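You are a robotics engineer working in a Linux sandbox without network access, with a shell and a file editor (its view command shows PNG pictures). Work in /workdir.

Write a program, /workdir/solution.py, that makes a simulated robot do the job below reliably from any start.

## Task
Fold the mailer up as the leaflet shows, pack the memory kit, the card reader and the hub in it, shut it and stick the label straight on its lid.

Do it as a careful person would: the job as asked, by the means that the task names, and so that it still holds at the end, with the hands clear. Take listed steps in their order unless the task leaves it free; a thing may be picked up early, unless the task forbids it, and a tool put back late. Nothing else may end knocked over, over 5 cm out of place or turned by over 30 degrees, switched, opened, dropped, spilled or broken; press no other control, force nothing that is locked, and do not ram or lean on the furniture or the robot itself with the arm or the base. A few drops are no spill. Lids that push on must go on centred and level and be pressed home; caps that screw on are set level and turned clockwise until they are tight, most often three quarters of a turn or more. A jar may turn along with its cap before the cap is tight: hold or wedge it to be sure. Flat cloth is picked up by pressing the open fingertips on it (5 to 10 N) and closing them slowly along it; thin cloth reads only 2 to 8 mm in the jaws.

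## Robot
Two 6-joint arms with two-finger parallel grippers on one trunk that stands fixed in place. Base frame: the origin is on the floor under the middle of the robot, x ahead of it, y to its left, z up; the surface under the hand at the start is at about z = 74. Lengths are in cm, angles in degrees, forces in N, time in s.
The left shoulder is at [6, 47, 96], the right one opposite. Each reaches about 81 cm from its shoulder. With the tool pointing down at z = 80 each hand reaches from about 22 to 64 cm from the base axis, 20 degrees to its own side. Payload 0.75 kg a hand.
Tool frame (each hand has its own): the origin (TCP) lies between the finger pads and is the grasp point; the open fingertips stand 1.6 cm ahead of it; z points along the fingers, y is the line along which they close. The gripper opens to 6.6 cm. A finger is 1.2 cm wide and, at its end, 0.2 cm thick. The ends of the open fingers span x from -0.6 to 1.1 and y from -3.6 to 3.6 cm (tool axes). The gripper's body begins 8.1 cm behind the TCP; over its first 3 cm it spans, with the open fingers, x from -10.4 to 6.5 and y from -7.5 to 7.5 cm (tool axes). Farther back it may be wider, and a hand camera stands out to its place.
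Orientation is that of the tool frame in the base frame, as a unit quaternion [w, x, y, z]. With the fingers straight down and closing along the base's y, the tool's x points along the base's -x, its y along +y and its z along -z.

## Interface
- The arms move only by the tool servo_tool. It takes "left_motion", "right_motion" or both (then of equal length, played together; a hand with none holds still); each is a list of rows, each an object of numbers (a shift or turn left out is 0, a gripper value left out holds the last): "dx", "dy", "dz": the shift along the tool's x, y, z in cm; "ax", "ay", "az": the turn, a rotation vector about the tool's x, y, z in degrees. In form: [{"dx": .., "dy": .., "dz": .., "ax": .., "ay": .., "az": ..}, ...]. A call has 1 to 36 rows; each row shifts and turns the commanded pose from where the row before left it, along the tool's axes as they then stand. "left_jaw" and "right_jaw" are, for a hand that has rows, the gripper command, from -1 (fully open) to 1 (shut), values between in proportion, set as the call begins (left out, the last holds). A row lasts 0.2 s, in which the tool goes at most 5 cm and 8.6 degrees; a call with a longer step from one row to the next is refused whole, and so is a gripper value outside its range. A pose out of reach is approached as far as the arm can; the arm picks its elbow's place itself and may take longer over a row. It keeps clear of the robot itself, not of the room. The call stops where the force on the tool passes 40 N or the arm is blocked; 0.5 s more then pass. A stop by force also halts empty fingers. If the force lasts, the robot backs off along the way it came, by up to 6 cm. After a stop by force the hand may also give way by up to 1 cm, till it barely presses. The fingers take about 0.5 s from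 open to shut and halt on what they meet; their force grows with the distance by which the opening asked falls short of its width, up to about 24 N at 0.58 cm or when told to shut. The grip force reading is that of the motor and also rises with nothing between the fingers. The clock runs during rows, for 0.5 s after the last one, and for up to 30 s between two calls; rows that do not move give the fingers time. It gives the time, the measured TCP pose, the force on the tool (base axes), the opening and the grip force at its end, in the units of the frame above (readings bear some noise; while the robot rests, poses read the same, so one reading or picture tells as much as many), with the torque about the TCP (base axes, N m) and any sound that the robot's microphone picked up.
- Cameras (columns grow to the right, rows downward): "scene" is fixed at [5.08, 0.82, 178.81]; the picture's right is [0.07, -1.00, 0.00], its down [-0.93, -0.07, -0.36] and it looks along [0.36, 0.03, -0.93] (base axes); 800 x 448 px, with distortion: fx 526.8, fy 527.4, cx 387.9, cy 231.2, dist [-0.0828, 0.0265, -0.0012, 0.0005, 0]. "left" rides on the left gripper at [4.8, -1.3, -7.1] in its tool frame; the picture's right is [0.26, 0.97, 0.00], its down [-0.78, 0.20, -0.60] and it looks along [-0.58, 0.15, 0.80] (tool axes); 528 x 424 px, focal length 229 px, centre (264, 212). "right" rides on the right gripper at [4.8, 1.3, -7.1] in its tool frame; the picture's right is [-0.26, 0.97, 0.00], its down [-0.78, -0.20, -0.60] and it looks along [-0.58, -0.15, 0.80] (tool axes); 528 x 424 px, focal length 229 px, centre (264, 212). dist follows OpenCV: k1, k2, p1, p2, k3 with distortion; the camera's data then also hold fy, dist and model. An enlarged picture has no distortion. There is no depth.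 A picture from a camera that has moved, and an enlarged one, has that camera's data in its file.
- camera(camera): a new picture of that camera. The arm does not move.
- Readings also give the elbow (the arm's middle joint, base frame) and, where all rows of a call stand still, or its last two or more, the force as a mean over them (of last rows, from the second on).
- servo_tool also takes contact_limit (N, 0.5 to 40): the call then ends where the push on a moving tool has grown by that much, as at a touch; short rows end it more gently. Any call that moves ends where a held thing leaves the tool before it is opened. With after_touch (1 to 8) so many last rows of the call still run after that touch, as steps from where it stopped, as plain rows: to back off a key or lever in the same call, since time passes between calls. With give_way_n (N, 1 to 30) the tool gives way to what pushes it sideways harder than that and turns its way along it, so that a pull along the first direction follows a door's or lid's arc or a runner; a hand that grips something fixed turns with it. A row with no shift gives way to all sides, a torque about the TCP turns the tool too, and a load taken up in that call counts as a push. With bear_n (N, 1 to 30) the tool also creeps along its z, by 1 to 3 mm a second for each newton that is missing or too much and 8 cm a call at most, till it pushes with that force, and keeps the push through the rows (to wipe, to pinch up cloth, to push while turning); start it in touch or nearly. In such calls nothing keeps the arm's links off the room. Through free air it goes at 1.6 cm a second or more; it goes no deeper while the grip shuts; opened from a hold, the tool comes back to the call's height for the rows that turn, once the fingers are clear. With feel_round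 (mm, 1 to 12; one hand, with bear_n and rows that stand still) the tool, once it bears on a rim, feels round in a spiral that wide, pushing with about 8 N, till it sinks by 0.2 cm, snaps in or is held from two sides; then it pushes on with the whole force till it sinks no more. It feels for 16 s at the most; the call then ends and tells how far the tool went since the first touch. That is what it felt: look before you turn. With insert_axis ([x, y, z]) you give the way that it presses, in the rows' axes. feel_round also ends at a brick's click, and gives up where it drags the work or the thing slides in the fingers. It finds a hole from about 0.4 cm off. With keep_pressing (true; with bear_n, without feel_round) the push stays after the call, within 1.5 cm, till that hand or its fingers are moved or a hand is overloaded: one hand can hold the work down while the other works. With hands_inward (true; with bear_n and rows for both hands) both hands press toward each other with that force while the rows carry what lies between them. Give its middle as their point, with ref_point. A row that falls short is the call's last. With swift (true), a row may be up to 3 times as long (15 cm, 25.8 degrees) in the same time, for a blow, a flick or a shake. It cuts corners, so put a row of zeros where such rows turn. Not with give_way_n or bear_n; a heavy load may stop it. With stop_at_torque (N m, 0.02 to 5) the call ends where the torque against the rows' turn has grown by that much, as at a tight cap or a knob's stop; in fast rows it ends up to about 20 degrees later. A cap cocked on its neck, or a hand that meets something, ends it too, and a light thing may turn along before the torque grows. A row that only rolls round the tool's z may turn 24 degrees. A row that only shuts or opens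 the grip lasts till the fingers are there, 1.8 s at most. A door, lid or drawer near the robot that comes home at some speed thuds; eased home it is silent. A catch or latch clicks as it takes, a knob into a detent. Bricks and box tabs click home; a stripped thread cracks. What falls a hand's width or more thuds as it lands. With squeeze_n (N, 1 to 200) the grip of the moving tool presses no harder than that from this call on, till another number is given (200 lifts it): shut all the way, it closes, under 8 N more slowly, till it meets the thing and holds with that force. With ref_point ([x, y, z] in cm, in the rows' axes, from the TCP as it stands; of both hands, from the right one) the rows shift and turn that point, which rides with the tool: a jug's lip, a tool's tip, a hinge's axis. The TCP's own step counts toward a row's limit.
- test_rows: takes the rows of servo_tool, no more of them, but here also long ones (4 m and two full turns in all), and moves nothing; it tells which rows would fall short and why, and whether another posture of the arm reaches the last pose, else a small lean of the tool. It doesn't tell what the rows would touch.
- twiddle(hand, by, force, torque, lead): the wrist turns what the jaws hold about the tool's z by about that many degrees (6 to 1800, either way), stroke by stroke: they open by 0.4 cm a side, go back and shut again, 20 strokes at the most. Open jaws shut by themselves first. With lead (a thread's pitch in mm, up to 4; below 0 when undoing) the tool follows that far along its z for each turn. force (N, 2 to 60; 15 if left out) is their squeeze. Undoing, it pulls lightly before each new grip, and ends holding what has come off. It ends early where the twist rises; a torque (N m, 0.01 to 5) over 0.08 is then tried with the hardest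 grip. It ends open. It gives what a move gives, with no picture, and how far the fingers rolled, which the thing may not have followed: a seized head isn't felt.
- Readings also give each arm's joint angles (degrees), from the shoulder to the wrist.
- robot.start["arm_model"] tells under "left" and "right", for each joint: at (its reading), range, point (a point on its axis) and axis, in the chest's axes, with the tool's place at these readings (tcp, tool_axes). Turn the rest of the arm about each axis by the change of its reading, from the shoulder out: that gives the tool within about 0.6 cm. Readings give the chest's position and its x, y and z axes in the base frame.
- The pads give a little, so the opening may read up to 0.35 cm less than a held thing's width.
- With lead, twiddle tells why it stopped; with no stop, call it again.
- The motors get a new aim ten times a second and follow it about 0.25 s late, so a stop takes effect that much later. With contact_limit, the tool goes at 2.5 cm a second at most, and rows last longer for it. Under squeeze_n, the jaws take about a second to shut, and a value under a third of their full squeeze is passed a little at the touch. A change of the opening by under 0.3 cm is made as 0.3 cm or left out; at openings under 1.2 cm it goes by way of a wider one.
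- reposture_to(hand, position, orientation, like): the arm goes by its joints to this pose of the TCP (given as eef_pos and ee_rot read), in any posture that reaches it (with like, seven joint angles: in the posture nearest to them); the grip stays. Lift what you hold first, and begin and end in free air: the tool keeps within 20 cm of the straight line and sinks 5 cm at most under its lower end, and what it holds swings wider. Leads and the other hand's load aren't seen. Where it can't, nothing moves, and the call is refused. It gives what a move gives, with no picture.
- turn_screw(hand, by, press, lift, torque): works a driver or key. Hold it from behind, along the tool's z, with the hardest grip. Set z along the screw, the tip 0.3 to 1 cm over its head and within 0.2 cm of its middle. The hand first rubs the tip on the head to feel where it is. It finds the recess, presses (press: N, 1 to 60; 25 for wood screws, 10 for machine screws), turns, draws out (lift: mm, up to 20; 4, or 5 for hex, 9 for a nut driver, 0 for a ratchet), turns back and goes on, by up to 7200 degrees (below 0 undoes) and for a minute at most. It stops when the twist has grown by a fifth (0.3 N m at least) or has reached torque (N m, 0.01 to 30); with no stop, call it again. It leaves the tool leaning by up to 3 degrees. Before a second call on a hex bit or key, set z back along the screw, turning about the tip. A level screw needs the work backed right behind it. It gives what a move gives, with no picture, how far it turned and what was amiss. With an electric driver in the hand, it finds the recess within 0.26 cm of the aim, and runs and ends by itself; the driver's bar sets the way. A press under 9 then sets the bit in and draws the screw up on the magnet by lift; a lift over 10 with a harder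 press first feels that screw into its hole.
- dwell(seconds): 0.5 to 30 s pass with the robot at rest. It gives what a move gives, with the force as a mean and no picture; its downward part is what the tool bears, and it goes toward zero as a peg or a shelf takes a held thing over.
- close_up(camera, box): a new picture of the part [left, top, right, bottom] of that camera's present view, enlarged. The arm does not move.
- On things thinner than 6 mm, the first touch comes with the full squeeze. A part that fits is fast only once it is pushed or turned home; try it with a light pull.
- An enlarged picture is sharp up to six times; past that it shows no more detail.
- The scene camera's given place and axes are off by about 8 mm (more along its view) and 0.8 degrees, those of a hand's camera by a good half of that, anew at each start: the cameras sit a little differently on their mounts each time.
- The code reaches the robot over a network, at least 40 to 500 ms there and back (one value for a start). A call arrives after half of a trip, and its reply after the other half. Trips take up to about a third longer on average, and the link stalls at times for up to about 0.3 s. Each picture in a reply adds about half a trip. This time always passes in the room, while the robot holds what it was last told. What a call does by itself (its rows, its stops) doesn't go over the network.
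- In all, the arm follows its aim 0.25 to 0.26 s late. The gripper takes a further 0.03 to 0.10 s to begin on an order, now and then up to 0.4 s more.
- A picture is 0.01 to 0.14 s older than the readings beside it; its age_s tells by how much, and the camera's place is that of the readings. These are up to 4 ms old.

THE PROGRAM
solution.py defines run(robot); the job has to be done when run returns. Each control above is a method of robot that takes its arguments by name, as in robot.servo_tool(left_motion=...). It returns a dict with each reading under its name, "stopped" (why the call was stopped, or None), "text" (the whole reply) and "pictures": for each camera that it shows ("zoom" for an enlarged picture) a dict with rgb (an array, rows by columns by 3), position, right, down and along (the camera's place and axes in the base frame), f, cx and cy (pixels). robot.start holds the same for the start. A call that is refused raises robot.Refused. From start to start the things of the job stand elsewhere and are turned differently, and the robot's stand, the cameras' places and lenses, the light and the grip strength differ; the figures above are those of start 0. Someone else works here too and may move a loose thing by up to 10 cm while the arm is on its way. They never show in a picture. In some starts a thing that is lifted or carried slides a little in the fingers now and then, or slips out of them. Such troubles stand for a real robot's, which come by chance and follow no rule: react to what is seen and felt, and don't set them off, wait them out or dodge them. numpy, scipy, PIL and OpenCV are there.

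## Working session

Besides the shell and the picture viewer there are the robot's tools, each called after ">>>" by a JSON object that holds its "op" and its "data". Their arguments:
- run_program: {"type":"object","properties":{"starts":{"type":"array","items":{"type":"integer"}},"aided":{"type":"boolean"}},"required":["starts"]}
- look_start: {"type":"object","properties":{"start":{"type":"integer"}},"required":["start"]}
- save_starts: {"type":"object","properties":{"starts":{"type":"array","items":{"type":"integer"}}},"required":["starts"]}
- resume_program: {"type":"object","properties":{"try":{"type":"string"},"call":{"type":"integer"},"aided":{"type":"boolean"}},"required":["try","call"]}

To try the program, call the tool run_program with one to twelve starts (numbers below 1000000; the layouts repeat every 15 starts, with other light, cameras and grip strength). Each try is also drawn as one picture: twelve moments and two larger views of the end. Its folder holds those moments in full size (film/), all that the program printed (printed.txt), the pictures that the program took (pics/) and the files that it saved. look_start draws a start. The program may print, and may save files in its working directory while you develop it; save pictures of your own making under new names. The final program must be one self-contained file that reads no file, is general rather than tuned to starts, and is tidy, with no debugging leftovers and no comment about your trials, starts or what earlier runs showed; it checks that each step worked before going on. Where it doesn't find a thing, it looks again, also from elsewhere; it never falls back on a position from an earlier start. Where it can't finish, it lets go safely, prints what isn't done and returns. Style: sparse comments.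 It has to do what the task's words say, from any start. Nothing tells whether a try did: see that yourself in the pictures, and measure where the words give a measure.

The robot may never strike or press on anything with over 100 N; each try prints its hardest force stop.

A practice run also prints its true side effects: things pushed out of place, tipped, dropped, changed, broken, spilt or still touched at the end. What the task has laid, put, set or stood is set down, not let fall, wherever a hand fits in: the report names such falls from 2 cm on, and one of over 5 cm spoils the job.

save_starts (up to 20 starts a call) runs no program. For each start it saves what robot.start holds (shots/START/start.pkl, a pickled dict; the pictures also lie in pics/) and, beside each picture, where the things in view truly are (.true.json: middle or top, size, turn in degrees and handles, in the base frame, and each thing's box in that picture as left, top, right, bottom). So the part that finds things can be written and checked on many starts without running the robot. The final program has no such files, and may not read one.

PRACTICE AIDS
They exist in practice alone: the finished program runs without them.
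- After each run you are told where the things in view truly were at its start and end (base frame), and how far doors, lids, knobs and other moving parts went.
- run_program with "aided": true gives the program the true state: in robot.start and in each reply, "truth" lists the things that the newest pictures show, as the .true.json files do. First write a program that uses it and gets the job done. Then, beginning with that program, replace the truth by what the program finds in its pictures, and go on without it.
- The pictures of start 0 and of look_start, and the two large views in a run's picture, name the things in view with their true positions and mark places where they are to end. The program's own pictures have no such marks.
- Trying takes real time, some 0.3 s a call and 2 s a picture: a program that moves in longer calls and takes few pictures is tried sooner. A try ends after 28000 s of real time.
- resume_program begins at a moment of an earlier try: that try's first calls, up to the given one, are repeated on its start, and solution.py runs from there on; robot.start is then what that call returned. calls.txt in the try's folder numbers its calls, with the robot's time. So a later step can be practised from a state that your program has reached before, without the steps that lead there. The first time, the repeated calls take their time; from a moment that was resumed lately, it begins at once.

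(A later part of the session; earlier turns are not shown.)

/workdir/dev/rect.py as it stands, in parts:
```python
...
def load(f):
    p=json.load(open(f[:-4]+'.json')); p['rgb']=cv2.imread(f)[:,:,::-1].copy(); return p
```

```bash
cd /workdir; cat dev/mot.py dev/job.py dev/ex.py
```

```text
FRICTION=np.array([.3,.58,.53,.28,.18,.36])
STIFF=np.radians([71,250,240,60,75,16])
HANDS=('left','right')
class Arm:
    def __init__(s,name,start):
        s.name=name; s.model=Chain(start['arm_model'][name],np.array(start['chest position'])); s.chain=s.model
        s.read(start); s.aim=s.q.copy(); s.slip=np.array([0,-1.,0,0,0,0]); s.force=np.zeros(3); s.tip=np.array([.32,0,1.6])
        s.cmd=s.model.fk(s.command(s.aim))
        v=View(start['pictures'][name]); p,R=s.model.fk(s.q); s.eye=R.T@(v.pos0-p),R.T@v.R0; s.fix=np.zeros(15)
    def corrected(s,fix):
        c=copy.copy(s.model); c.at=c.at-fix[:6]; c.point=c.point+fix[12:]; c.tcp=c.tcp+fix[12:]; return c
    def camera(s,q,fix=None):
        fix=s.fix if fix is None else fix; p,R=s.corrected(fix).fk(q)
        return p+R@(s.eye[0]+fix[9:12]),R@Rv(fix[6:9])@s.eye[1],p
    def read(s,r):
        q=np.array(r[s.name+'_joint angles'])[[0,1,3,4,5,6]]
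        s.raw=np.array(r[s.name+'_eef_pos']),qR(r[s.name+'_ee_rot'])
        s.q=.5*(q+s.model.ik(s.raw,q)); s.width=r[s.name+'_grip_width']
    def command(s,q):
        p,R,pts,axs=s.model.frames(q)
        def torque(x,f,n=6): return np.einsum('ij,ij->i',np.cross(x-pts,f),axs)/100*(np.arange(6)<n)
        sag=torque(pts[2],[0,0,-4.],2)+torque(pts[4],[0,0,-5.],4)+torque(p-12*R[:,2],[0,0,-1.])
        return q+FRICTION*s.slip+(torque(p+R@s.tip,s.force)-sag)/STIFF
    def step(s,pose,force):
        q=s.chain.ik(pose,s.aim); s.slip=np.clip(s.slip+(q-s.aim)/.12,-1,1); s.aim=q; s.force=force
        if np.linalg.norm(s.chain.fk(q)[0]-pose[0])>.2: log('  SHORT',s.name,pose[0],q)
        p,R=s.cmd; s.cmd=s.model.fk(s.command(q))
        return dict(zip(('dx','dy','dz','ax','ay','az'),map(float,(*(R.T@(s.cmd[0]-p)),*rv(R.T@s.cmd[1])))))
    def pose(s): return s.chain.fk(s.aim)
    def now(s): return s.chain.fk(s.q)
def line(a,b,n):
    d=rv(a[1].T@b[1]); return [(a[0]+(b[0]-a[0])*t,a[1]@Rv(d*t)) for t in np.arange(1,n+1)/n]
def steps(a,b,step): return np.linspace(a,b,int(np.ceil(abs(b-a)/step))+1)[1:]
class Bot:
    """Moves the fingertips through points given in the mailer's frame."""
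    def __init__(s,robot):
        s.robot=robot; s.r=robot.start; s.arm={h:Arm(h,s.r) for h in HANDS}; s.st=dict(x=36.,y=4.,yaw=-90.); s.scene_fix=np.zeros(6)
        s.scene={k:v for k,v in s.r['pictures']['scene'].items()}; s.frame()
    def frame(s,st=None):
        st=st or s.st; s.c=np.array([st['x'],st['y'],TABLE]); s.G=Rz(st['yaw'])
    def play(s,paths,forces,jaw=None,free=False,**kw):
        n=len(next(iter(paths.values())))
        for i in range(0,n,36):
            a={h+'_motion':[s.arm[h].step((s.c+s.G@(p-R@s.arm[h].tip),s.G@R),f) for (p,R),f in list(zip(v,forces[h]))[i:i+36]] for h,v in paths.items()}
            a.update({h+'_jaw':j for h,j in (jaw or {}).items()})
            s.r=s.robot.servo_tool(**a,**kw); st=s.r['stopped']
            for arm in s.arm.values(): arm.read(s.r)
            if st:
                for a in s.arm.values(): a.cmd=a.raw; a.aim=a.q.copy(); a.force=np.zeros(3)
                return st
        if free:
            for h in paths:
                a=s.arm[h]; a.cmd=a.model.fk(a.command(a.aim)+.6*(a.q-a.aim)*(np.abs(a.slip)>.99))
    def at(s,h,real=False):
        a=s.arm[h]; p,R=a.now() if real else a.pose(); return s.G.T@(p+R@a.tip-s.c),s.G.T@R
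    def lag(s,h): return s.at(h,True)[0]-s.at(h)[0]
    def tip(s,**t):
        for h,y in t.items(): s.arm[h].tip=np.array([.32,y,1.6])
    def mv(s,step=3.,jaw=None,force={},free=False,turn=6.,kw={},rows=2,**to):
        to={h:v if isinstance(v,list) else [v] for h,v in to.items()}
        segs=max(map(len,to.values())); cur={h:s.at(h) for h in to}; paths={h:[] for h in to}
        for i in range(segs):
            nxt={h:v[min(i,len(v)-1)] for h,v in to.items()}
            nxt={h:(cur[h][0] if p is None else np.array(p,float),cur[h][1] if R is None else R) for h,(p,R) in nxt.items()}
            n=max(max(np.linalg.norm(nxt[h][0]-cur[h][0])/step,np.linalg.norm(rv(cur[h][1].T@nxt[h][1]))/turn,1 if segs>1 else rows) for h in to)
            for h in to: paths[h]+=line(cur[h],nxt[h],int(np.ceil(n)))
            cur=nxt
        forces={}
        for h,v in paths.items():
            f0=s.arm[h].force; f1=s.G@np.array(force[h],float) if h in force else f0
            forces[h]=[f0+(f1-f0)*min(1,(k+1)/min(len(v),4)) for k in range(len(v))]
        return s.play(paths,forces,jaw,free,**kw)
    def path(s,A,jaw=None,**fn):
        P={h:[f(a) for a in A] for h,f in fn.items()}
        return s.play({h:[(np.array(p[0],float),p[1]) for p in v] for h,v in P.items()},{h:[s.G@np.array(p[2],float) for p in v] for h,v in P.items()},jaw)
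    def press(s,**f): return s.mv(rows=4,force=f,**{h:(None,None) for h in f})
    def grip(s,**j): return s.mv(rows=3,jaw=j,**{h:(None,None) for h in j})
    def land(s,**to):
        for z in (4,1.2): s.mv(free=True,step=2 if z==4 else 1,**{h:(np.add(p,[0,0,z]),R) for h,(p,R) in to.items()})
        return s.mv(step=.4,**to)
    def hand_view(s,h,sd=(.3,.15)):
        a=s.arm[h]; r=s.robot.camera(camera=h); v=View(r['pictures'][h],sd=sd); v.q=a.q.copy()
        v.pos0,v.R0,v.pivot=a.camera(v.q); return v
    def scene_view(s,P=None,size=None,sd=(.1,.1)):
        if P is None: pic=s.robot.camera(camera='scene')['pictures']['scene']
        else:
            v=View(s.scene); v.fix=s.scene_fix; x,y=v.project(np.array(P,float)); H,W=v.rgb.shape[:2]
            h=min(v.pic['f']*size/v.local(P)[2]/2,H/2); w=h*W/H; x=np.clip(x,w,W-w); y=np.clip(y,h,H-h)
            pic=s.robot.close_up(camera='scene',box=[int(x-w),int(y-h),int(x+w),int(y+h)])['pictures']['zoom']
        v=View(pic,sd=sd); v.fix=s.scene_fix.copy(); return v
SIDE={'left':-1,'right':1}
POSE_SD=dict(x=1.,y=1.,yaw=3.)
def outward(h,lean=0,tv=0,roll=0): return ori(90-SIDE[h]*(90+roll),SIDE[h]*lean,tv)
class Job(Bot):
    def calibrate(s):
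        s.frame(dict(x=34,y=4,yaw=-90))
        s.mv(free=True,jaw=dict(left=-1,right=-1),**{h:((SIDE[h]*30,-3,27),outward(h,15,0,45)) for h in HANDS})
        scene=s.scene_view(sd=(.8,.8)); st,score=search_mailer([scene],dict(x=37,y=3,yaw=-90),20,60)
        st,_=fit_mailer([scene],st,dict(x=5,y=5,yaw=10),(10,6,4,3)); log('scene',st,score)
        scene=s.scene_view(np.array([st['x'],st['y'],TABLE])+Rz(st['yaw'])@[0,7,0],48,(.8,.8))
        s.frame(dict(x=35,y=st['y']*.6,yaw=-90)); views={h:[] for h in HANDS}
        for u,v,w,lean,tv,roll in((16,-2,20,5,0,0),(15,-4,14,10,-15,60),(14,-2,11,30,-15,95),(13,4,10,30,0,10),(15,9,13,25,10,-45),(17,9,16,5,-5,-70),(17,2,9,-5,0,-15),(16,-2,14,20,-10,35)):
            s.mv(free=True,**{h:((SIDE[h]*u,v,w),outward(h,lean,tv,roll)) for h in HANDS})
            for h in HANDS: views[h].append(s.hand_view(h))
        fingers={}
        for h,a in s.arm.items():
            grey=np.percentile([v.im[...,1] for v in views[h]],75,axis=0).astype(np.float32)
            a.fix[6:12],fingers[h]=fit_mount(views[h][0],grey,a.eye,a.width)
        x=np.r_[st['x'],st['y'],st['yaw'],s.arm['left'].fix,s.arm['right'].fix]; x0=np.r_[x[:3],np.zeros(30)]
        sd=np.r_[3,3,3,np.tile(np.r_[.7,.7,.7,3,3,3,MOUNT_SD,.3,.3,.3],2)]
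        for wide in(True,False,False):
            data=[]
            for k,h in enumerate(HANDS):
                for v in views[h]:
                    v.pos0,v.R0,v.pivot=s.arm[h].camera(v.q); v.fix[:]=0; v.sd=np.repeat((4,2) if wide else (1,.5),3)
                    _,e=fit_mailer([v],st,{},(40,30,24,16,10,6,4,3) if wide else (16,10,6,4,3))
                    i,p,px,n,sg=e['found'][0]
                    if e['hits']>max(40,.35*e['of']) and e['rms']<1.3: data.append((k,v,p,px,n,sg))
            def residual(x):
                out=[(x-x0)/sd]+[2*fingers[h](x[9+15*k:15+15*k]) for k,h in enumerate(HANDS)]; G=Rz(x[2])
                for k,v,p,px,n,sg in data:
                    c,R,_=s.arm[HANDS[k]].camera(v.q,x[3+15*k:18+15*k]); out.append(((v.pixel((p@G.T+[x[0],x[1],TABLE]-c)@R)-px)*n).sum(1)/sg/2)
                return np.concatenate(out)
            r=least_squares(residual,x,loss='soft_l1',x_scale=sd,max_nfev=15); x=r.x; st=dict(zip(('x','y','yaw'),x))
            for k,h in enumerate(HANDS): s.arm[h].fix=x[3+15*k:18+15*k].copy()
            log('cal',len(data),'%.2f'%np.median(np.abs(r.fun)),x[:3])
        for a in s.arm.values(): a.chain=a.corrected(a.fix); log(a.name,a.fix)
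        s.st=st; s.frame(); _,e=fit_mailer([scene],st,{},(30,20,12,8,5,3)); s.scene_fix=scene.fix; log('scene fix',scene.fix,e['hits'],e['of'])
    def find(s,views,sd=POSE_SD):
        s.st,e=fit_mailer(views,s.st,sd,(16,10,6,4,3)); s.frame(); log('find',{k:round(v,1) for k,v in s.st.items() if k in sd},e['hits'],e['of'])
    def drag(s,goal):
        P={h:((SIDE[h]*12,0,.3),outward(h,20)) for h in HANDS}
        s.mv(free=True,jaw=dict(left=1,right=1),**{h:(np.add(p,[0,0,8]),R) for h,(p,R) in P.items()})
        s.land(**P); s.press(left=(0,0,-7),right=(0,0,-7))
        s.st.update(goal); s.frame(); s.mv(step=.8,**P); s.press(left=(0,0,0),right=(0,0,0))
        s.mv(step=1.5,jaw=dict(left=-1,right=-1),**{h:[(np.add(p,[0,0,3]),R),((SIDE[h]*16,0,12),R)] for h,(p,R) in P.items()})
        s.find([s.hand_view(h) for h in HANDS],dict(x=2,y=2,yaw=5))
    def hold(s,h,p,R,width,force=15):
        s.tip(**{h:0}); s.mv(free=True,jaw={h:1-width/3.3},**{h:(np.add(p,[0,0,9]),R)})
        s.land(**{h:(p,R)}); s.press(**{h:(0,0,-force)})
    def unhold(s,h,to=None):
        s.press(**{h:(0,0,0)}); p,R=s.at(h); s.mv(free=True,**{h:[(p+[0,0,3],R)]+([to] if to else [])})
    def lift_front(s,h='left',o='right'):
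        sd=SIDE[h]; s.tip(**{h:sd*3.3}); s.mv(free=True,jaw={h:-1},**{h:((sd*8,-10,9),outward(h,10))})
        H=((-sd*1,5.6,.3),outward(o,38)); s.hold(o,*H,6.6)
        def arc(a):
            c,n=cs(a); F=np.interp(a,[0,35,65],[8,6,2])
            return on_panel(dict(front=a),'front',sd*4,-11.3)-[0,0,np.interp(a,[0,60],[.2,.4])],outward(h,0,np.interp(a,[0,30],[-7,0])),(0,F*c,-F*n)
        p,R,F=arc(0); s.land(**{h:(p+[0,-1.2,0],R)})
        s.mv(step=.3,force={h:F,o:(0,-6,-16)},**{h:(p,R),o:(None,None)}); look(s,'touch',h)
        s.path(steps(0,66,3),**{h:arc,o:lambda a:(*H,(0,np.interp(a,[30,66],[-6,-1]),-16))}); ask(s,'lifted','front')
        p,R=s.at(h); s.mv(free=True,force={h:(0,0,0),o:(0,0,-15)},**{h:[(p+[0,-1,2.5],R),(p+[0,-1,4],outward(h,20))],o:(None,None)})
    def fold_front(s,h='left',o='right',top=150):
        sd=SIDE[h]; s.tip(**{h:sd*3.3}); a0=s.st['front']; H=s.at(o); gap=min(6.4*cs(a0)[1],2)
        def arc(a):
            c,n=cs(a); F=np.interp(a,[0,50],[7,0]); N=np.interp(a,[a0,a0+10,132,top],[0,4.5,4.5,16]); u=sd*5.5
            edge=on_panel(dict(front=min(a,90)),'front',u,-11.6,0)-[0,0,np.interp(a,[50,90],[gap,1.4])]
            p=edge if a<=90 else on_panel(dict(front=a),'front',u,-10.4,0)
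            R=outward(h,np.interp(a,[30,90],[0,22]),np.interp(a,[0,30],[-7,0]))
            return p,R,(0,F*c+N*n*np.interp(a,[132,top],[1,.5]),-F*n+N*c)
        p,R,F=arc(a0); s.land(**{h:(p+[0,-1.2,0],R)}); s.mv(step=.3,force={h:F,o:(0,-4,-16)},**{h:(p,R),o:(None,None)})
        for b0,b1 in((a0,50),(50,90),(90,130),(130,top)):
            s.path(steps(b0,b1,3),**{h:arc,o:lambda a:(*H,(0,-np.interp(a,[30,90,150],[4,2,1]),-16))}); ask(s,'push %d'%b1,'front')
        s.robot.dwell(seconds=1); ask(s,'held','front')
        s.path(steps(top,100,5),**{h:lambda a:(*arc(a)[:2],(0,0,0))}); p,R=s.at(h)
        s.mv(free=True,**{h:[(p+[0,-2.5,.5],R),(p+[0,-2.5,4],R),(p+[sd*6,-1,9],R)]}); s.unhold(o,((-sd*14,2,14),outward(o,20)))
    def lid_tool(s,h,a,lean=0,tv=0): return Rz(-SIDE[h]*np.degrees(np.arctan(.35*max(cs(a)[0],0))))@outward(h,lean,tv)
    def prise_lid(s,h='left',o='right',push=10):
        sd=SIDE[h]; s.tip(**{h:-sd*3.3}); s.mv(free=True,jaw={h:-1},**{h:((sd*12,18,11),s.lid_tool(h,0,10))})
        H=((sd*2,-2,.4),outward(o,25,-8)); s.hold(o,*H,0,16)
        def arc(a):
            c,n=cs(a); N=np.interp(a,[0,14],[0,2.5]); al=min(a/2,14)
            return on_panel(dict(back=al,lid=a-al),'lid',sd*10.2,20.6)-[0,0,.2],s.lid_tool(h,a,0,np.interp(a,[0,30],[8,2])),(-sd*.33*push,-push*c-N*n,-push*n+N*c)
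        p,R,F=arc(0); s.land(**{h:(p+[sd*.4,1.2,0],R)})
        s.mv(step=.3,force={h:F,o:(sd*2,push*.65,-17)},**{h:(p,R),o:(None,None)})
        s.path(steps(0,48,3),**{h:arc}); ask(s,'prised','lid','back')
        s.mv(free=True,step=1.5,force={h:(0,0,0),o:(0,0,-16)},**{h:(s.at(h)[0]+[sd*1,3.5,.5],None),o:(None,None)})
    def raise_lid(s,h='left',o='right'):
        sd=SIDE[h]; s.tip(**{h:-sd*3.3}); a0=s.st['lid']+s.st.get('back',0); H=s.at(o); gap=min(9*cs(a0)[1],1.8)
        def arc(a):
            c,n=cs(a); al=s.st.get('back',0)+np.interp(a,[a0,a0+20],[0,8]); N=np.interp(a,[a0,a0+15],[0,3]); F=np.interp(a,[0,50],[4,0])
            p=on_panel(dict(back=al,lid=a-al),'lid',sd*np.interp(a,[60,90],[10.4,8.3]),20.8,0)-[0,0,np.interp(a,[45,65,90],[gap,2,4.3])]
            return p,s.lid_tool(h,a,np.interp(a,[25,85],[0,25]),np.interp(a,[0,30],[8,0])),(-sd*.33*(F+N*n),-F*c-N*n,-F*n+N*c)
        p,R,F=arc(a0); s.land(**{h:(p+[sd*.4,1.3,0],R)}); s.mv(step=.4,force={h:F,o:(0,2,-16)},**{h:(p,R),o:(None,None)})
        s.path(steps(a0,90,3),**{h:arc}); ask(s,'raised','lid','back')
        p,R=s.at(h); s.tip(**{h:0})
        for w in (5,3.5,2,0): s.mv(jaw={h:1-w/3.3},**{h:(p+[0,-w/2-.15,0],R)})
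        s.grip(**{h:1}); log('pinch',s.arm[h].width)
    def haul_back(s,h='left',o='right',top=152):
        sd=SIDE[h]
        def arc(a,load=1):
            la=np.interp(a,[10,55,105,120,140],[90,90,64,62,68]); c,n=cs(a)
            F=np.interp(a,[8,20,100,120,132,top],[0,0,0,1,1,1])
            force=(1-F)*np.interp(a,[8,20],[0,5])*np.array([0,-n,c])+F*np.array([0,0,-np.interp(a,[132,top],[8,15])])
            return on_panel(dict(back=a,lid=la-a),'lid',sd*8.3,16.6),outward(h,25,90-la),force*load
        for a0,a1 in((8,60),(60,100),(100,122)):
            if s.path(steps(a0,a1,4),**{h:arc}): return
            ask(s,'back %d'%a1,'back','lid')
        s.press(**{o:(0,0,0)}); p,R=s.at(o); s.mv(free=True,**{o:[(p+[-sd*1,0,2],R),(p+[-sd*18,0,8],R)]}); ask(s,'free','back','lid')
        s.path(steps(122,top,3),**{h:arc}); s.robot.dwell(seconds=1); ask(s,'over','back','lid')
        def back(a):
            la=np.interp(a,[85,top],[52,68]); return on_panel(dict(back=a,lid=la-a),'lid',sd*8.3,16.6),outward(h,25,90-la),(0,0,0)
        s.path(steps(top,85,5),**{h:back}); s.grip(**{h:-.2}); p,R=s.at(h); s.mv(free=True,**{h:(p+R@[5,0,-8],R)})
    def fold_ear(s,h,wall,top=150):
        sd=SIDE[h]; name='ear'+wall[0].upper()+'LR'[sd>0]; vs=1 if wall=='back' else -1; e0=s.st.get(name,0); s.tip(**{h:0})
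        def arc(e,off=0,load=1):
            R,t=panel_frames({**s.st,name:e})[name]
            return R@[sd*12.7,vs*7.9,-.2-off]+t,Rz(-sd*vs*np.interp(e,[60,150],[0,20]))@outward(h,45),R[:,2]*load*np.interp(e,[e0,e0+20],[0,2.5])
        p,R,_=arc(e0,1.6); out=np.array([sd*4.,0,2])
        s.mv(free=True,jaw={h:1},**{h:[(np.r_[sd*18,s.at(h)[0][1],max(s.at(h)[0][2],7)],R),(p+out+[sd*1,0,3],R),(p+out,R),(p,R)]})
        s.mv(step=.5,**{h:arc(e0)[:2]})
        for a0,a1 in((e0,90),(90,top)): s.path(steps(a0,a1,5),**{h:arc}); ask(s,'ear %d'%a1,name)
        s.path(steps(top,80,8),**{h:lambda e:arc(e,.3,0)}); s.mv(free=True,**{h:(s.at(h)[0]+[sd*7,0,4],None)})
        sync(s,'rest',name,wall)
import glob,re
_lf=open('log.txt','w')
def log(*a): print(*a,file=_lf); _lf.flush()
SHORT={'front wall':'front','back wall':'back','lid':'lid','tuck flap':'flap'}
for _s,_n in(('left','L'),('right','R')):
    SHORT.update({_s+' outer wall':'outer'+_n,_s+' wall top':'top'+_n,_s+' inner wall':'inner'+_n,_s+' front ear':'earF'+_n,_s+' back ear':'earB'+_n,_s+' lid wing':'wing'+_n})
class Proxy:
    def __init__(s,robot): s.robot=robot; s.start=robot.start; s.n=0; s.truth=robot.start.get('truth'); s.Refused=robot.Refused; s.ang={}; s.job=None
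    def __getattr__(s,name):
        def f(**k):
            r=getattr(s.robot,name)(**k); s.n+=1
            if r.get('pictures'):
                s.truth=r.get('truth') or []; s.new={SHORT.get(t['name'][7:],t['name']):t['now'] for t in s.truth if 'now' in t}; s.ang.update(s.new); s.infer()
            if name=='servo_tool':
                extra=[l for l in r['text'].split('\n') if not re.match(r'(time|left_|right_|chest|left joints|right joints|truth|stops so far)',l)]
                if extra: log('  !!',s.n,r['time'],extra)
            return r
        return f
    def infer(s):
        m=[t for t in s.truth if t['name']=='mailer']; seen={SHORT[t['name'][7:]]:t['centre'] for t in s.truth if 'now' in t and t['name'][7:] in SHORT}
        miss={PANELS[n][0] for n in seen}; miss|={PANELS[n][0] for n in miss}; miss=sorted(miss-set(seen)-{'floor',None})
        if not m or not miss or m[0]['tilt']>1: return
        m=m[0]; G=Rz(m['yaw']); c=np.array([*m['centre'][:2],m['centre'][2]-.12]); x0=np.array([s.ang.get(k,0.) for k in miss])
        def res(x):
            T=panel_frames({**s.ang,**dict(zip(miss,x))})
            return np.concatenate([G@(T[n][0]@[*(np.min(PANELS[n][3],0)+np.max(PANELS[n][3],0))/2,.15]+T[n][1])+c-p for n,p in seen.items()]+[(x-x0)*.002])
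        x=least_squares(res,x0).x; new={k:float(v) for k,v,v0 in zip(miss,x,x0) if abs(v-v0)>2.5}; s.ang.update(new); s.new.update(new)
def save(j,tag):
    d={k:v for k,v in j.__dict__.items() if k not in('robot','arm','r')}
    arms={h:{k:(v.__dict__ if isinstance(v,Chain) else v) for k,v in a.__dict__.items()} for h,a in j.arm.items()}
    pickle.dump((d,arms,j.robot.n,j.robot.ang,{k:v for k,v in j.r.items() if k!='pictures'}),open('state_%s.pkl'%tag,'wb')); log('== saved',tag,'call',j.robot.n,'t',j.r['time'])
def begin(robot,run=None,tag=None):
    robot=Proxy(robot)
    if not run: return Job(robot)
    d,arms,robot.n,robot.ang,r=pickle.load(open(glob.glob('/workdir/runs/%s*/state_%s.pkl'%(run,tag))[0],'rb'))
    j=Job.__new__(Job); j.__dict__=d; j.robot=robot; j.r=r; j.arm={}
    for h,a in arms.items():
        j.arm[h]=A=Arm.__new__(Arm); A.__dict__=a
        for k in('model','chain'): c=Chain.__new__(Chain); c.__dict__=a[k]; a[k]=c
    return j
def tr(j,name):
    for t in j.robot.truth or []:
        if t['name']==name: return t
def look(j,tag='',cam=None,update=False,size=34,at=(0,0,4)):
    v=j.hand_view(cam) if cam else j.scene_view(j.c+j.G@at,size); m=tr(j,'mailer')
    if update:
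        j.st.update(j.robot.ang)
        if m: j.st.update(x=m['centre'][0],y=m['centre'][1],yaw=m['yaw']); j.frame()
    log(tag,'t%.1f'%j.r['time'],m and (m['centre'],m['yaw'],m['tilt']),' '.join('%s=%.0f'%kv for kv in j.robot.new.items() if abs(kv[1])>1.5),'|',*[h[0]+str(j.lag(h).round(1))+' F'+str((j.G.T@j.r[h+'_force']).round(0)) for h in HANDS])
    return j.robot.ang
def ask(j,tag,*names):
    for n in names:
        P=np.mean(PANELS[n][3],0); j.scene_view(j.c+j.G@on_panel(j.robot.ang,n,*P),11)
    m=tr(j,'mailer'); log(tag,'t%.1f'%j.r['time'],m and (m['centre'],m['yaw'],m['tilt']),changed(j,names),'|',*[h[0]+str(j.lag(h).round(1))+' F'+str((j.G.T@j.r[h+'_force']).round(0)) for h in HANDS])
    return j.robot.ang
def sync(j,tag,*names):
    ask(j,tag,*names); j.st.update(j.robot.ang); m=tr(j,'mailer')
    if m: j.st.update(x=m['centre'][0],y=m['centre'][1],yaw=m['yaw']); j.frame()
_last={}
def changed(j,names):
    out=' '.join('%s=%.0f'%(k,v) for k,v in j.robot.ang.items() if k in names or abs(v-_last.get(k,0))>1.5); _last.update(j.robot.ang); return out
```

```bash
cd /workdir; cat dev/vis.py dev/plan.py dev/dbg.py; cat dev/e13.py dev/e14.py; cat dev/last.sh dev/mk.sh
```

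```text
class View:
    """A picture with its camera; fix = turn (deg) about pivot and shift (cm) that correct the camera's place."""
    def __init__(s,pic,pivot=None,sd=(.8,.8)):
        s.pic=pic; s.rgb=pic['rgb']; s.pos0=np.array(pic['position'],float)
        u,_,vt=np.linalg.svd(np.array([pic['right'],pic['down'],pic['along']],float).T); s.R0=u@vt
        s.pivot=s.pos0 if pivot is None else np.array(pivot); s.fix=np.zeros(6); s.sd=np.repeat(sd,3)
        im=cv2.GaussianBlur(s.rgb.astype(np.float32),(0,0),.8); L=np.log(im+8)
        s.im=im; s.red=L[...,0]-L[...,1]; s.blue=L[...,2]-L[...,1]; s.diff=im[...,0]-im[...,1]
        ramp=lambda x,a,b:np.clip((x-a)/(b-a),0,1)
        lit=ramp(im[...,1],28,42)
        s.card=ramp(s.red,0,.05)*ramp(s.red,.45,.35)*ramp(s.blue,-.04,-.09)*ramp(s.blue,-.65,-.5)*lit
        s.mat=ramp(s.red,-.02,-.07)*ramp(s.red,-.6,-.45)*ramp(s.blue,.12,.05)*lit
    def place(s,fix=None):
        fix=s.fix if fix is None else fix; S=cv2.Rodrigues(np.radians(fix[:3]))[0]
        return s.pivot+S@(s.pos0-s.pivot)+fix[3:],S@s.R0
    def local(s,P,fix=None):
        p,R=s.place(fix); return (P-p)@R
    def pixel(s,Q):
        c=s.pic; z=np.maximum(Q[...,2],.5); x,y=Q[...,0]/z,Q[...,1]/z
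        if 'dist' in c:
            k1,k2,p1,p2,k3=c['dist']; r=np.minimum(x*x+y*y,1.5); k=1+r*(k1+r*(k2+r*k3))
            x,y=x*k+2*p1*x*y+p2*(r+2*x*x),y*k+p1*(r+2*y*y)+2*p2*x*y
        return np.stack([c['cx']-.5+c['f']*x,c['cy']-.5+c.get('fy',c['f'])*y],-1)
    def project(s,P,fix=None): return s.pixel(s.local(P,fix))
    def sample(s,im,px):
        px=np.asarray(px,np.float32); q=px.reshape(len(px),-1,2)
        return cv2.remap(im,q[...,0],q[...,1],cv2.INTER_LINEAR).reshape(px.shape[:-1]+im.shape[2:])
    def fill(s,mask,P,value=1):
        Q=s.local(P); near=Q[:,2]<1
        if near.all(): return
        if near.any():
            a,b=Q[near][:,None],Q[~near][None]
            Q=np.vstack([Q[~near],(a+(b-a)*((1-a[...,2])/(b[...,2]-a[...,2]))[...,None]).reshape(-1,3)])
        cv2.fillConvexPoly(mask,cv2.convexHull(np.int32(np.round(s.pixel(Q)*8))),value,shift=3)
NAMES=list(PANELS)
def _edges():
    out=[]
    for i,n in enumerate(NAMES):
        A=np.array(PANELS[n][3],float)
        for a,b in zip(A,np.roll(A,-1,0)):
            L=np.linalg.norm(b-a); k=max(1,int(L/.45)); t=(b-a)/L; o=np.array([t[1],-t[0]]); o*=np.sign(o@(a-A.mean(0)))
            out+=[(i,*(a+(b-a)*(j+.5)/k),*t,*o) for j in range(k)]
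    out=np.array(out); u,v=np.abs(out[:,1]),out[:,2]
    return out[~((u>22.6)&(np.abs(np.abs(v)-2.8)<1.2)|(v<-11.7)&(u<1.3))]
EDGES=_edges()
def mailer_frames(st):
    G=Rz(st['yaw']); c=np.array([st['x'],st['y'],TABLE]); T=panel_frames(st)
    return np.array([G@T[n][0] for n in NAMES]),np.array([G@T[n][1]+c for n in NAMES])
TABLE=74.
def mailer_mask(view,st):
    mask=np.zeros(view.rgb.shape[:2],np.uint8)
    for n,R,t in zip(NAMES,*mailer_frames(st)):
        view.fill(mask,np.array([(u,v,w) for u,v in PANELS[n][3] for w in(0,.3)])@R.T+t)
    return mask
def outline(view,st):
    R,t=mailer_frames(st); i=EDGES[:,0].astype(int); z=np.zeros((len(i),1))
    world=lambda p:np.einsum('nij,nj->ni',R[i],p)+t[i]
    p=np.hstack([EDGES[:,1:3],z+.15]); Q=view.local(world(p)); px=view.pixel(Q)
    d=view.project(world(p+.1*np.hstack([EDGES[:,3:5],z])))-px
    n=np.c_[d[:,1],-d[:,0]]/(np.linalg.norm(d,axis=1)[:,None]+1e-9)
    n*=np.sign(((view.project(world(p+.1*np.hstack([EDGES[:,5:7],z])))-px)*n).sum(1)+1e-9)[:,None]
    p[:,2]+=.15*np.sign(((view.project(world(p+[0,0,.1]))-px)*n).sum(1)); px=view.project(world(p))
    mask=mailer_mask(view,st).astype(np.float32); h,w=mask.shape
    ok=(Q[:,2]>2)&(px>3).all(1)&(px<[w-4,h-4]).all(1)&(view.sample(mask,px[:,None]+n[:,None]*np.array([2,3.5])[:,None]).max(1)<.3)
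    return i[ok],p[ok],px[ok],n[ok],Q[ok,2]/view.pic['f']
def find_edges(view,px,n,reach):
    k=np.arange(-reach-4,reach+5.); line=px[:,None]+n[:,None]*k[:,None]
    card,mat,diff=(view.sample(im,line) for im in(view.card,view.mat,view.diff))
    j=np.arange(4,len(k)-4)
    score=np.minimum((card[:,j-2]+card[:,j-3])/2,(mat[:,j+2]+mat[:,j+3])/2)
    best=((score>.6)*((diff[:,j-1]-diff[:,j+1])+30)/(1+(k[j]/reach)**2*2)).argmax(1); r=np.arange(len(px))
    w=best[:,None]+4+np.arange(-2,3); g=np.maximum(diff[r[:,None],w-1]-diff[r[:,None],w+1],0)**2+1e-6
    return (g*k[w]).sum(1)/g.sum(1),score[r,best]>.6
def fit_mailer(views,st,sd,reaches=(24,16,10,6,4,3)):
    """Fits the entries of st named in sd, and the views' fixes, to the card's outline against the mat."""
    keys=list(sd); st={**dict.fromkeys(keys,0.),**st}; m=len(keys)
    x0=np.r_[[st[k] for k in keys],np.concatenate([v.fix for v in views])]; x=x0.copy()
    prior=np.r_[[sd[k] for k in keys],np.concatenate([v.sd for v in views])]
    state=lambda x:{**st,**dict(zip(keys,x))}
    for reach in reaches:
        found=[]; total=0
        for v in views:
            i,p,px,n,size=outline(v,state(x)); total+=len(i)
            d,ok=find_edges(v,px,n,reach) if len(i) else (np.zeros(0),np.zeros(0,bool))
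            found.append((i[ok],p[ok],(px+n*d[:,None])[ok],n[ok],np.hypot(.5,.04/size[ok])))
        def residual(x):
            R,t=mailer_frames(state(x))
            return np.concatenate([((v.project(np.einsum('nij,nj->ni',R[i],p)+t[i],x[m+6*k:m+6*k+6])-px)*n).sum(1)/s for k,(v,(i,p,px,n,s)) in enumerate(zip(views,found))])
        r=residual(x); J=np.array([(residual(x+e)-r)/.01 for e in np.eye(len(x))*.01]).T; dx=np.zeros(len(x))
        for _ in range(6):
            w=1/(1+((r+J@dx)/(reach/2.5))**2)/(reach/3)**2/4
            H=J.T@(J*w[:,None])+np.diag(prior**-2.); dx=-np.linalg.solve(H,J.T@(w*r)+(x-x0)/prior**2)
        x+=dx
        for k,v in enumerate(views): v.fix=x[m+6*k:m+6*k+6].copy()
    err=np.sqrt(np.diag(np.linalg.inv(H))); r=residual(x)
    return state(x),dict(zip(keys,err),hits=int((np.abs(r)<2).sum()),of=total,rms=np.sqrt(np.mean(np.minimum(r*r,9))) if len(r) else 9,cam=err[m:],found=found)
FINGER=np.array([[1.59,1.56,-2],[.81,.04,1.68],[-.17,0,1.6],[-1.42,.33,-2]])
def finger_outline(width):
    out=[]
    for side in(1,-1):
        for a,b,n,t0,t1 in zip(FINGER,FINGER[1:],(16,5,16),(0,.15,0),(1,.9,1)):
            out+=[[*((a+(b-a)*t+[0,width/2,0])*[1,side,1]),*((b-a)*[1,side,1]),side] for t in t0+(t1-t0)*(np.arange(n)+.5)/n]
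    return np.array(out)
MOUNT_SD=np.repeat([.4,.5],3)
def fit_mount(view,grey,eye,width):
    """How the hand camera sits on the gripper, from the open fingers' dark outline; returns the fix and its residual function."""
    S=finger_outline(width); x=np.zeros(6); r=np.arange(len(S))
    proj=lambda x,P:view.pixel((P-eye[0]-x[3:])@Rv(x[:3])@eye[1])
    for reach in(44,36,30,20,12,8,5,3):
        px=proj(x,S[:,:3]); t=proj(x,S[:,:3]+.01*S[:,3:6])-px; n=np.c_[-t[:,1],t[:,0]]*S[:,6:]; n/=np.linalg.norm(n,axis=1)[:,None]
        k=np.arange(-reach-4,reach+5.); g=view.sample(grey,px[:,None]+n[:,None]*k[:,None]); j=np.arange(4,len(k)-4)
        step=(g[:,j+2]-g[:,j-2])*(g[:,j-3]<75)*(g[:,j+3]>85); best=(step/(1+(k[j]/reach)**2)).argmax(1)
        w=best[:,None]+4+np.arange(-2,3); e=np.maximum(g[r[:,None],w+1]-g[r[:,None],w-1],0)**2+1e-6
        ok=step[r,best]>35; px=px+n*((e*k[w]).sum(1)/e.sum(1))[:,None]
        res=lambda x,ok=ok,px=px,n=n:((proj(x,S[ok,:3])-px[ok])*n[ok]).sum(1)/.7
        x=least_squares(lambda x:np.r_[res(x),x/MOUNT_SD],x,loss='soft_l1',f_scale=reach/3,max_nfev=8).x
    return x,res
def search_mailer(views,st,span,turn,step=1.):
    """Best place for the mailer on a grid about st, by card inside its outline and mat outside."""
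    c=np.array([st['x'],st['y'],TABLE]); R,t=mailer_frames(st); probes=[]
    for v in views:
        i,p,px,n,_=outline(v,st); k=slice(None,None,max(1,len(i)//90))
        if not len(i): continue
        P=(np.einsum('nij,nj->ni',R[i],p)+t[i])[k]; d=n[k]@v.place()[1][:,:2].T*.7*step
        probes.append((v,v.card-v.mat,np.vstack([P-d,P+d])-c,np.repeat([1.,-1],len(P))))
    g=np.arange(-span,span+.01,step); shifts=np.array([(x,y,0) for x in g for y in g]); best=(-1e9,0,0)
    for a in np.arange(-turn,turn+.01,3*step):
        score=sum(v.sample(im,v.project((P@Rz(a).T+c)[None]+shifts[:,None]))@sg for v,im,P,sg in probes)
        best=max(best,(score.max(),a,score.argmax()))
    return {**st,'x':st['x']+shifts[best[2],0],'y':st['y']+shifts[best[2],1],'yaw':st['yaw']+best[1]},best[0]/sum(len(p[3]) for p in probes)
# offline pose checks
import sys; sys.path.insert(0,'/workdir/dev')
for f in ('base','kin','model'): exec(open(f'/workdir/dev/{f}.py').read())
from scipy.spatial import cKDTree
ST=pickle.load(open('/workdir/shots/3/start.pkl','rb'))
CH={h:Chain(ST['arm_model'][h],np.array(ST['chest position'])) for h in('left','right')}
def check(ang,c=(36,4),yaw=-90,lim=1.5,**hands):
    # hands: left=(tcp in mailer frame, R, width)
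    W={}; s=''
    for h,(p,R,w) in hands.items():
        parts={k:v@R.T+p for k,v in hand_parts(h,w).items()}; W[h]=np.vstack(list(parts.values()))
        G=Rz(yaw); pb=G@p+[*c,74]; q=CH[h].ik((pb,G@R),CH[h].at); e=np.linalg.norm(CH[h].fk(q)[0]-pb)
        s+=f' {h[0]}: q{q.round(0)}'+(f' SHORT {e:.1f}' if e>.05 else '')
        for k,v in parts.items():
            s+=''.join(f' {k}/{n} {d:.1f}' for n,d in panel_distance(v,ang).items() if d<(lim if k[0]!='f' else .3))
            B=v@G.T+[*c,74]; d=np.maximum(B[:,0]-19,B[:,2]-84).min()
            if d<lim: s+=f' {k}/platform {d:.1f}'
            if k[0]!='f' and v[:,2].min()<3: s+=f' {k}/table {v[:,2].min():.1f}'
    if len(W)>1: s+=' hands %.1f'%cKDTree(W['left']).query(W['right'])[0].min()
    return s
SIDE={'left':-1,'right':1}
def outward(h,lean=0,tv=0,roll=0): return ori(90-SIDE[h]*(90+roll),SIDE[h]*lean,tv)
T=lambda p,R,w=0,y=0:(np.array(p)-R@[.32,y,1.6],R,w)
def across(h,lean=0,tv=0,az=90): return ori(az,SIDE[h]*lean,tv)
import sys
for f in ('base','kin','model','vis'): exec(open(f'/workdir/dev/{f}.py').read())
def draw(v,st,sc=1):
    im=cv2.resize(v.rgb,None,fx=sc,fy=sc); i,p,px,n,_=outline(v,st)
    for q in px: cv2.circle(im,tuple(np.int32(((q+.5)*sc-.5)*8)),6,(255,0,255),-1,cv2.LINE_AA,3)
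    return im
def show(ims,cols,sc=1):
    h=max(i.shape[0] for i in ims); w=max(i.shape[1] for i in ims)
    ims=[np.pad(i,((0,h-i.shape[0]),(0,w-i.shape[1]),(0,0))) for i in ims]; ims+=[ims[0]*0]*(-len(ims)%cols)
    cv2.imwrite('/tmp/a.png',cv2.resize(np.vstack([np.hstack(ims[i:i+cols]) for i in range(0,len(ims),cols)]),None,fx=sc,fy=sc,interpolation=cv2.INTER_AREA)[...,::-1])
def runlog(n):
    import glob; return pickle.load(open(glob.glob('/workdir/runs/%s*/log.pkl'%n)[0],'rb'))
def run(robot):
    j=begin(robot,'032','f2')
    j.drag(dict(x=33.3,y=6,yaw=-90)); sync(j,'dragged','front')
    j.prise_lid(); sync(j,'rest','lid','back'); save(j,'l1')
    if j.st['lid']<3: return
    j.raise_lid(); save(j,'pinch')
    j.haul_back(); sync(j,'rest','back','lid','earBL','earBR'); look(j); save(j,'b1')
def run(robot):
    j=begin(robot,'033','b1'); sync(j,'start','back','lid')
    for h,o in(('left','right'),('right','left')):
        sd=SIDE[h]; j.mv(free=True,**{h:((sd*20,2,14),outward(h,30)),o:((-sd*14,-1,16),outward(o,25))})
        j.hold(o,(sd*2,-.5,.3),outward(o,25),6); look(j,'hold')
        for wall in('back','front'): j.fold_ear(h,wall); look(j)
        j.unhold(o); j.mv(free=True,**{o:(j.at(o)[0]+[-sd*3,-1,8],None)}); save(j,'ears'+h)
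    j.mv(free=True,**{h:((SIDE[h]*20,0,16),outward(h,20)) for h in HANDS}); sync(j,'end','back','front','earBL','earBR','earFL','earFR'); look(j); save(j,'ears')
#!/bin/bash
# prints log of the latest run and makes /tmp/a.png from its pictures: last.sh cols scale [glob]
d=$(ls -d /workdir/runs/* | sort | tail -1); echo $d; cat $d/log.txt
fs=$(ls $d/pics/${3:-*}.png | grep -v /000_)
[ -n "$fs" ] && python3 /workdir/dev/mont.py /tmp/a.png ${1:-3} ${2:-0.65} $fs
cd /workdir/dev; cat base.py kin.py model.py vis.py mot.py job.py ex.py $@ > ../solution.py
```

```bash
cd /workdir; ls runs/034_start3/pics | tail -5; ls start0/pics; ls runs | tail -5; nproc; free -g; python3 -c "import mujoco" 2>&1
```

```text
271_zoom.png
272_zoom.json
272_zoom.png
273_zoom.json
273_zoom.png
000_left.json
000_left.png
000_right.json
000_right.png
000_scene.json
000_scene.png
030_start3
031_start3
032_start3
033_start3
034_start3
2
               total        used        free      shared  buff/cache   available
Mem:               3           0           3           0           0           3
Swap:              0           0           0
```

View /workdir/start0/pics/000_scene.png

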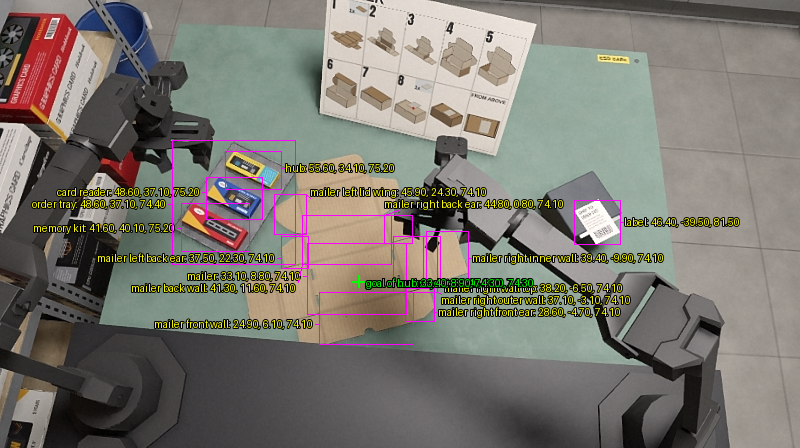

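View /workdir/runs/034_start3/pics/273_zoom.png

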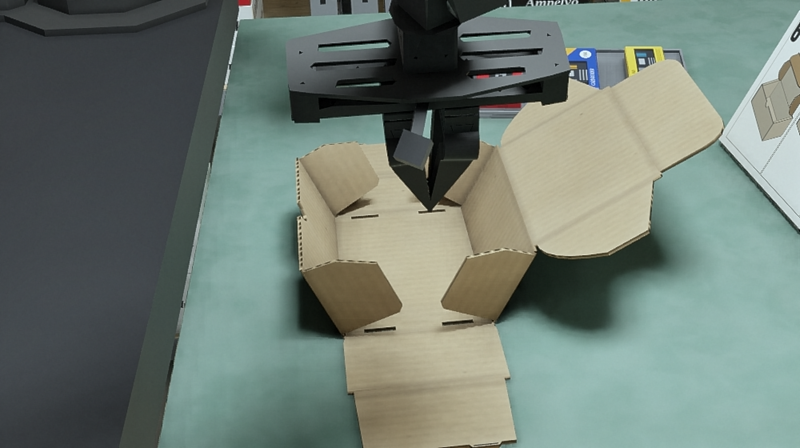

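```bash
cd /workdir; cat runs/034_start3/log.txt; cat runs/033_start3/log.txt; python3 - <<'E'
import json
for t in json.load(open('shots/3/pics/000_scene.true.json')) if True else []:
    print(t)
E
```

```text
start t207.4 ([33.9, 6.0, 74.1], -87.0, 0) earFL=-9 earBL=-11 front=80 earFR=-9 earBR=-11 back=77 lid=-33 | l[-0.5  0.2 -0.2] F[ 2.  1. -3.] r[ 0.3  0.  -0.1] F[-5.  3. -3.]
hold t219.8 ([34.0, 6.1, 74.1], -87.0, 0) front=78 back=77 earFL=-9 earBL=-11 earFR=-9 lid=-33 earBR=-11 | l[ 0.1 -0.3  0.1] F[ 2.  5. -1.] r[-0.2 -0.   0.2] F[-5.  3. 16.]
ear 90 t229.7 ([34.0, 6.1, 74.1], -87.0, 0) earBL=100 front=78 back=74 | l[ 0.2 -0.4 -0.2] F[ 1.  5. -5.] r[-0.2  0.   0.2] F[-3.  3. 17.]
ear 150 t233.2 ([34.0, 6.1, 74.1], -87.0, 0) earBL=148 back=65 | l[ 0.1  0.2 -0.1] F[-4. -3.  5.] r[-0.2  0.   0.2] F[-3.  2. 17.]
rest t237.5 ([34.0, 6.1, 74.1], -87.0, 0) earBL=77 back=65 | l[ 0.1 -0.2 -0.3] F[ 2.  5. -5.] r[-0.2  0.   0.2] F[-1.  3. 18.]
 t237.5 ([34.0, 6.1, 74.1], -87.0, 0) front=78 back=65 earBL=77 earFL=-9 earFR=-9 | l[ 0.1 -0.2 -0.3] F[ 2.  5. -5.] r[-0.2  0.   0.2] F[-1.  3. 18.]
  !! 178 241.0 ["left hand out of reach, approached as far as the arm can: row 8 (row 8: the arm would meet the robot's body; short by 2.0 cm and 0.0 degrees)"]
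ear 90 t247.3 ([34.0, 6.1, 74.1], -87.0, 0) earFL=75 | l[-1.3 -0.4  1. ] F[-4. -4.  3.] r[-0.2 -0.   0.1] F[-1.  2. 17.]
ear 150 t250.8 ([34.0, 6.1, 74.1], -87.0, 0) earFL=136 front=64 | l[-1.4 -0.7  0.9] F[-4. -3.  4.] r[-0.2 -0.   0.1] F[-1.  2. 17.]
rest t255.4 ([34.0, 6.1, 74.1], -87.0, 0) earFL=71 front=66 | l[-1.5 -0.4  0.8] F[ 3.  3. -4.] r[-0.2 -0.   0.1] F[ 0.  1. 17.]
 t255.4 ([34.0, 6.1, 74.1], -87.0, 0) front=66 back=65 earFL=71 earBL=77 earFR=-9 earBR=-11 | l[-1.5 -0.4  0.8] F[ 3.  3. -4.] r[-0.2 -0.   0.1] F[ 0.  1. 17.]
== saved earsleft call 191 t 260.6
hold t270.8 ([34.0, 5.8, 74.1], -87.0, 0) front=66 back=65 earFR=-9 earFL=70 earBL=77 earBR=-11 lid=-33 | l[-0.   0.   0.2] F[-3. -0. 21.] r[-0.2 -0.2  0.2] F[-3.  5. -2.]
ear 90 t280.6 ([34.0, 5.8, 74.1], -87.0, 0) earBR=99 back=74 | l[0.  0.  0.2] F[-3. -1. 19.] r[-0.4 -0.6 -0.1] F[-2.  5. -4.]
ear 150 t284.2 ([34.0, 5.8, 74.1], -87.0, 0) earBR=146 back=61 | l[0.  0.  0.2] F[-3. -1. 21.] r[-0.   0.1  0.1] F[ 6. -5.  5.]
rest t288.4 ([34.0, 5.8, 74.1], -87.0, 0) earBR=76 back=61 | l[0.  0.  0.2] F[-3. -1. 20.] r[-0.1 -0.3 -0.2] F[-5.  5. -4.]
 t288.4 ([34.0, 5.8, 74.1], -87.0, 0) front=66 back=61 earBR=76 earFR=-9 earFL=70 earBL=77 | l[0.  0.  0.2] F[-3. -1. 20.] r[-0.1 -0.3 -0.2] F[-5.  5. -4.]
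ear 90 t298.8 ([34.1, 5.8, 74.1], -87.0, 0) front=78 earFR=91 | l[-0.   0.   0.2] F[-5. -1. 21.] r[-0.3 -0.2  0.4] F[ 7. -6.  4.]
ear 150 t302.3 ([34.1, 5.8, 74.1], -87.0, 0) front=64 earFR=157 | l[-0.   0.   0.2] F[-5. -2. 22.] r[-0.4 -0.6  0.3] F[ 7. -4.  3.]
rest t306.6 ([34.1, 5.8, 74.1], -87.0, 0) front=66 earFR=82 | l[-0.   0.1  0.2] F[-5. -1. 21.] r[-0.2  0.1  0.2] F[-5.  4. -4.]
 t306.6 ([34.1, 5.8, 74.1], -87.0, 0) front=66 back=61 earFR=82 earBR=76 earFL=70 earBL=77 | l[-0.   0.1  0.2] F[-5. -1. 21.] r[-0.2  0.1  0.2] F[-5.  4. -4.]
== saved earsright call 223 t 311.8
end t314.0 ([34.1, 5.8, 74.1], -88.0, 0) earFL=70 earBL=77 front=66 earFR=82 earBR=76 back=61 lid=-30 | l[-0.2 -0.   0. ] F[ 4.  5. -1.] r[-0.  -0.1  0.1] F[ 1.  1. -5.]
 t314.0 ([34.1, 5.8, 74.1], -88.0, 0) earFL=70 earBL=77 earBR=76 earFR=82 | l[-0.2 -0.   0. ] F[ 4.  5. -1.] r[-0.  -0.1  0.1] F[ 1.  1. -5.]
== saved ears call 231 t 314.0
find {'x': np.float64(34.3), 'y': np.float64(6.3), 'yaw': np.float64(-88.3)} 485 613
dragged t138.0 ([34.3, 5.9, 74.2], -89.0, 0) earFL=-8.7 front=82.2 earFR=-9.1 | l[ 0.1 -0.1 -0.1] F[ 2.  2. -3.] r[ 0.2  0.1 -0.2] F[-7.  5. -3.]
prised t159.0 ([34.2, 6.1, 74.1], -88.0, 0) earFL=-8.7 front=80.2 earFR=-9.0 wingL=5.9 lid=52.2 | l[-0.4 -0.1 -0.5] F[-0. 15.  3.] r[-0.2 -0.2  0. ] F[  7. -10.  22.]
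rest t161.2 ([34.2, 6.1, 74.1], -88.0, 0) earFL=-8.7 front=80.2 earFR=-9.0 lid=20.0 | l[-0.2  0.3  0.3] F[ -7. -10.   0.] r[-0.3 -0.1  0.1] F[ 0.  1. 21.]
== saved l1 call 120 t 161.2
raised t173.0 ([34.2, 6.1, 74.1], -88.0, 0) earFL=-8.7 front=80.2 earFR=-9.0 back=5.2 wingL=1.6 lid=88.4 | l[-0.3  0.  -0.1] F[ 3.  9. -1.] r[-0.3 -0.1  0. ] F[ 5. -5. 19.]
pinch 0.23
== saved pinch call 132 t 179.9
back 60 t183.3 ([34.1, 6.2, 74.1], -87.0, 0) earFL=-8.7 front=80.2 earFR=-9.0 back=56.7 lid=32.7 | l[-0.3 -0.  -0.1] F[-6. -4. -1.] r[-0.3 -0.2  0.1] F[ 3. -5. 19.]
back 100 t187.0 ([34.1, 6.2, 74.1], -87.0, 0) earFL=-8.7 front=80.2 earFR=-9.0 back=96.2 lid=-27.9 | l[-0.3  0.2  0.2] F[-7. -3.  4.] r[-0.3 -0.2  0.1] F[ 3. -5. 20.]
back 122 t189.7 ([34.1, 6.2, 74.1], -87.0, 0) earFL=-8.7 front=80.2 earFR=-9.0 back=115.4 lid=-53.8 | l[-0.2  0.7  0.4] F[ 2. 10.  9.] r[-0.3 -0.2  0.1] F[ 2. -5. 19.]
free t194.4 ([34.1, 6.2, 74.1], -87.0, 0) earFL=-8.7 front=80.2 earFR=-9.0 back=115.4 lid=-55.5 | l[-0.2  0.3  0.3] F[0. 3. 9.] r[ 0.1  0.2 -0.2] F[-6.  4. -5.]
over t197.9 ([34.1, 6.2, 74.1], -87.0, 0) earFL=-8.7 earBL=-27.1 front=80.2 earFR=-9.0 earBR=-27.1 back=115.4 wingL=-2.1 lid=-84.0 | l[-0.2  0.8  0.8] F[-1.  5. 28.] r[ 0.2  0.  -0.2] F[-5.  4. -3.]
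rest t207.4 ([33.9, 6.0, 74.1], -87.0, 0) earFL=-8.7 earBL=-11.0 front=80.2 earFR=-9.0 earBR=-11.0 back=115.4 lid=-32.9 | l[-0.5  0.2 -0.2] F[ 2.  1. -3.] r[ 0.3  0.  -0.1] F[-5.  3. -3.]
 t207.4 ([33.9, 6.0, 74.1], -87.0, 0) earFR=-9 earBR=-11 earBL=-11 lid=-33 | l[-0.5  0.2 -0.2] F[ 2.  1. -3.] r[ 0.3  0.  -0.1] F[-5.  3. -3.]
== saved b1 call 157 t 207.4
time_s
things
```

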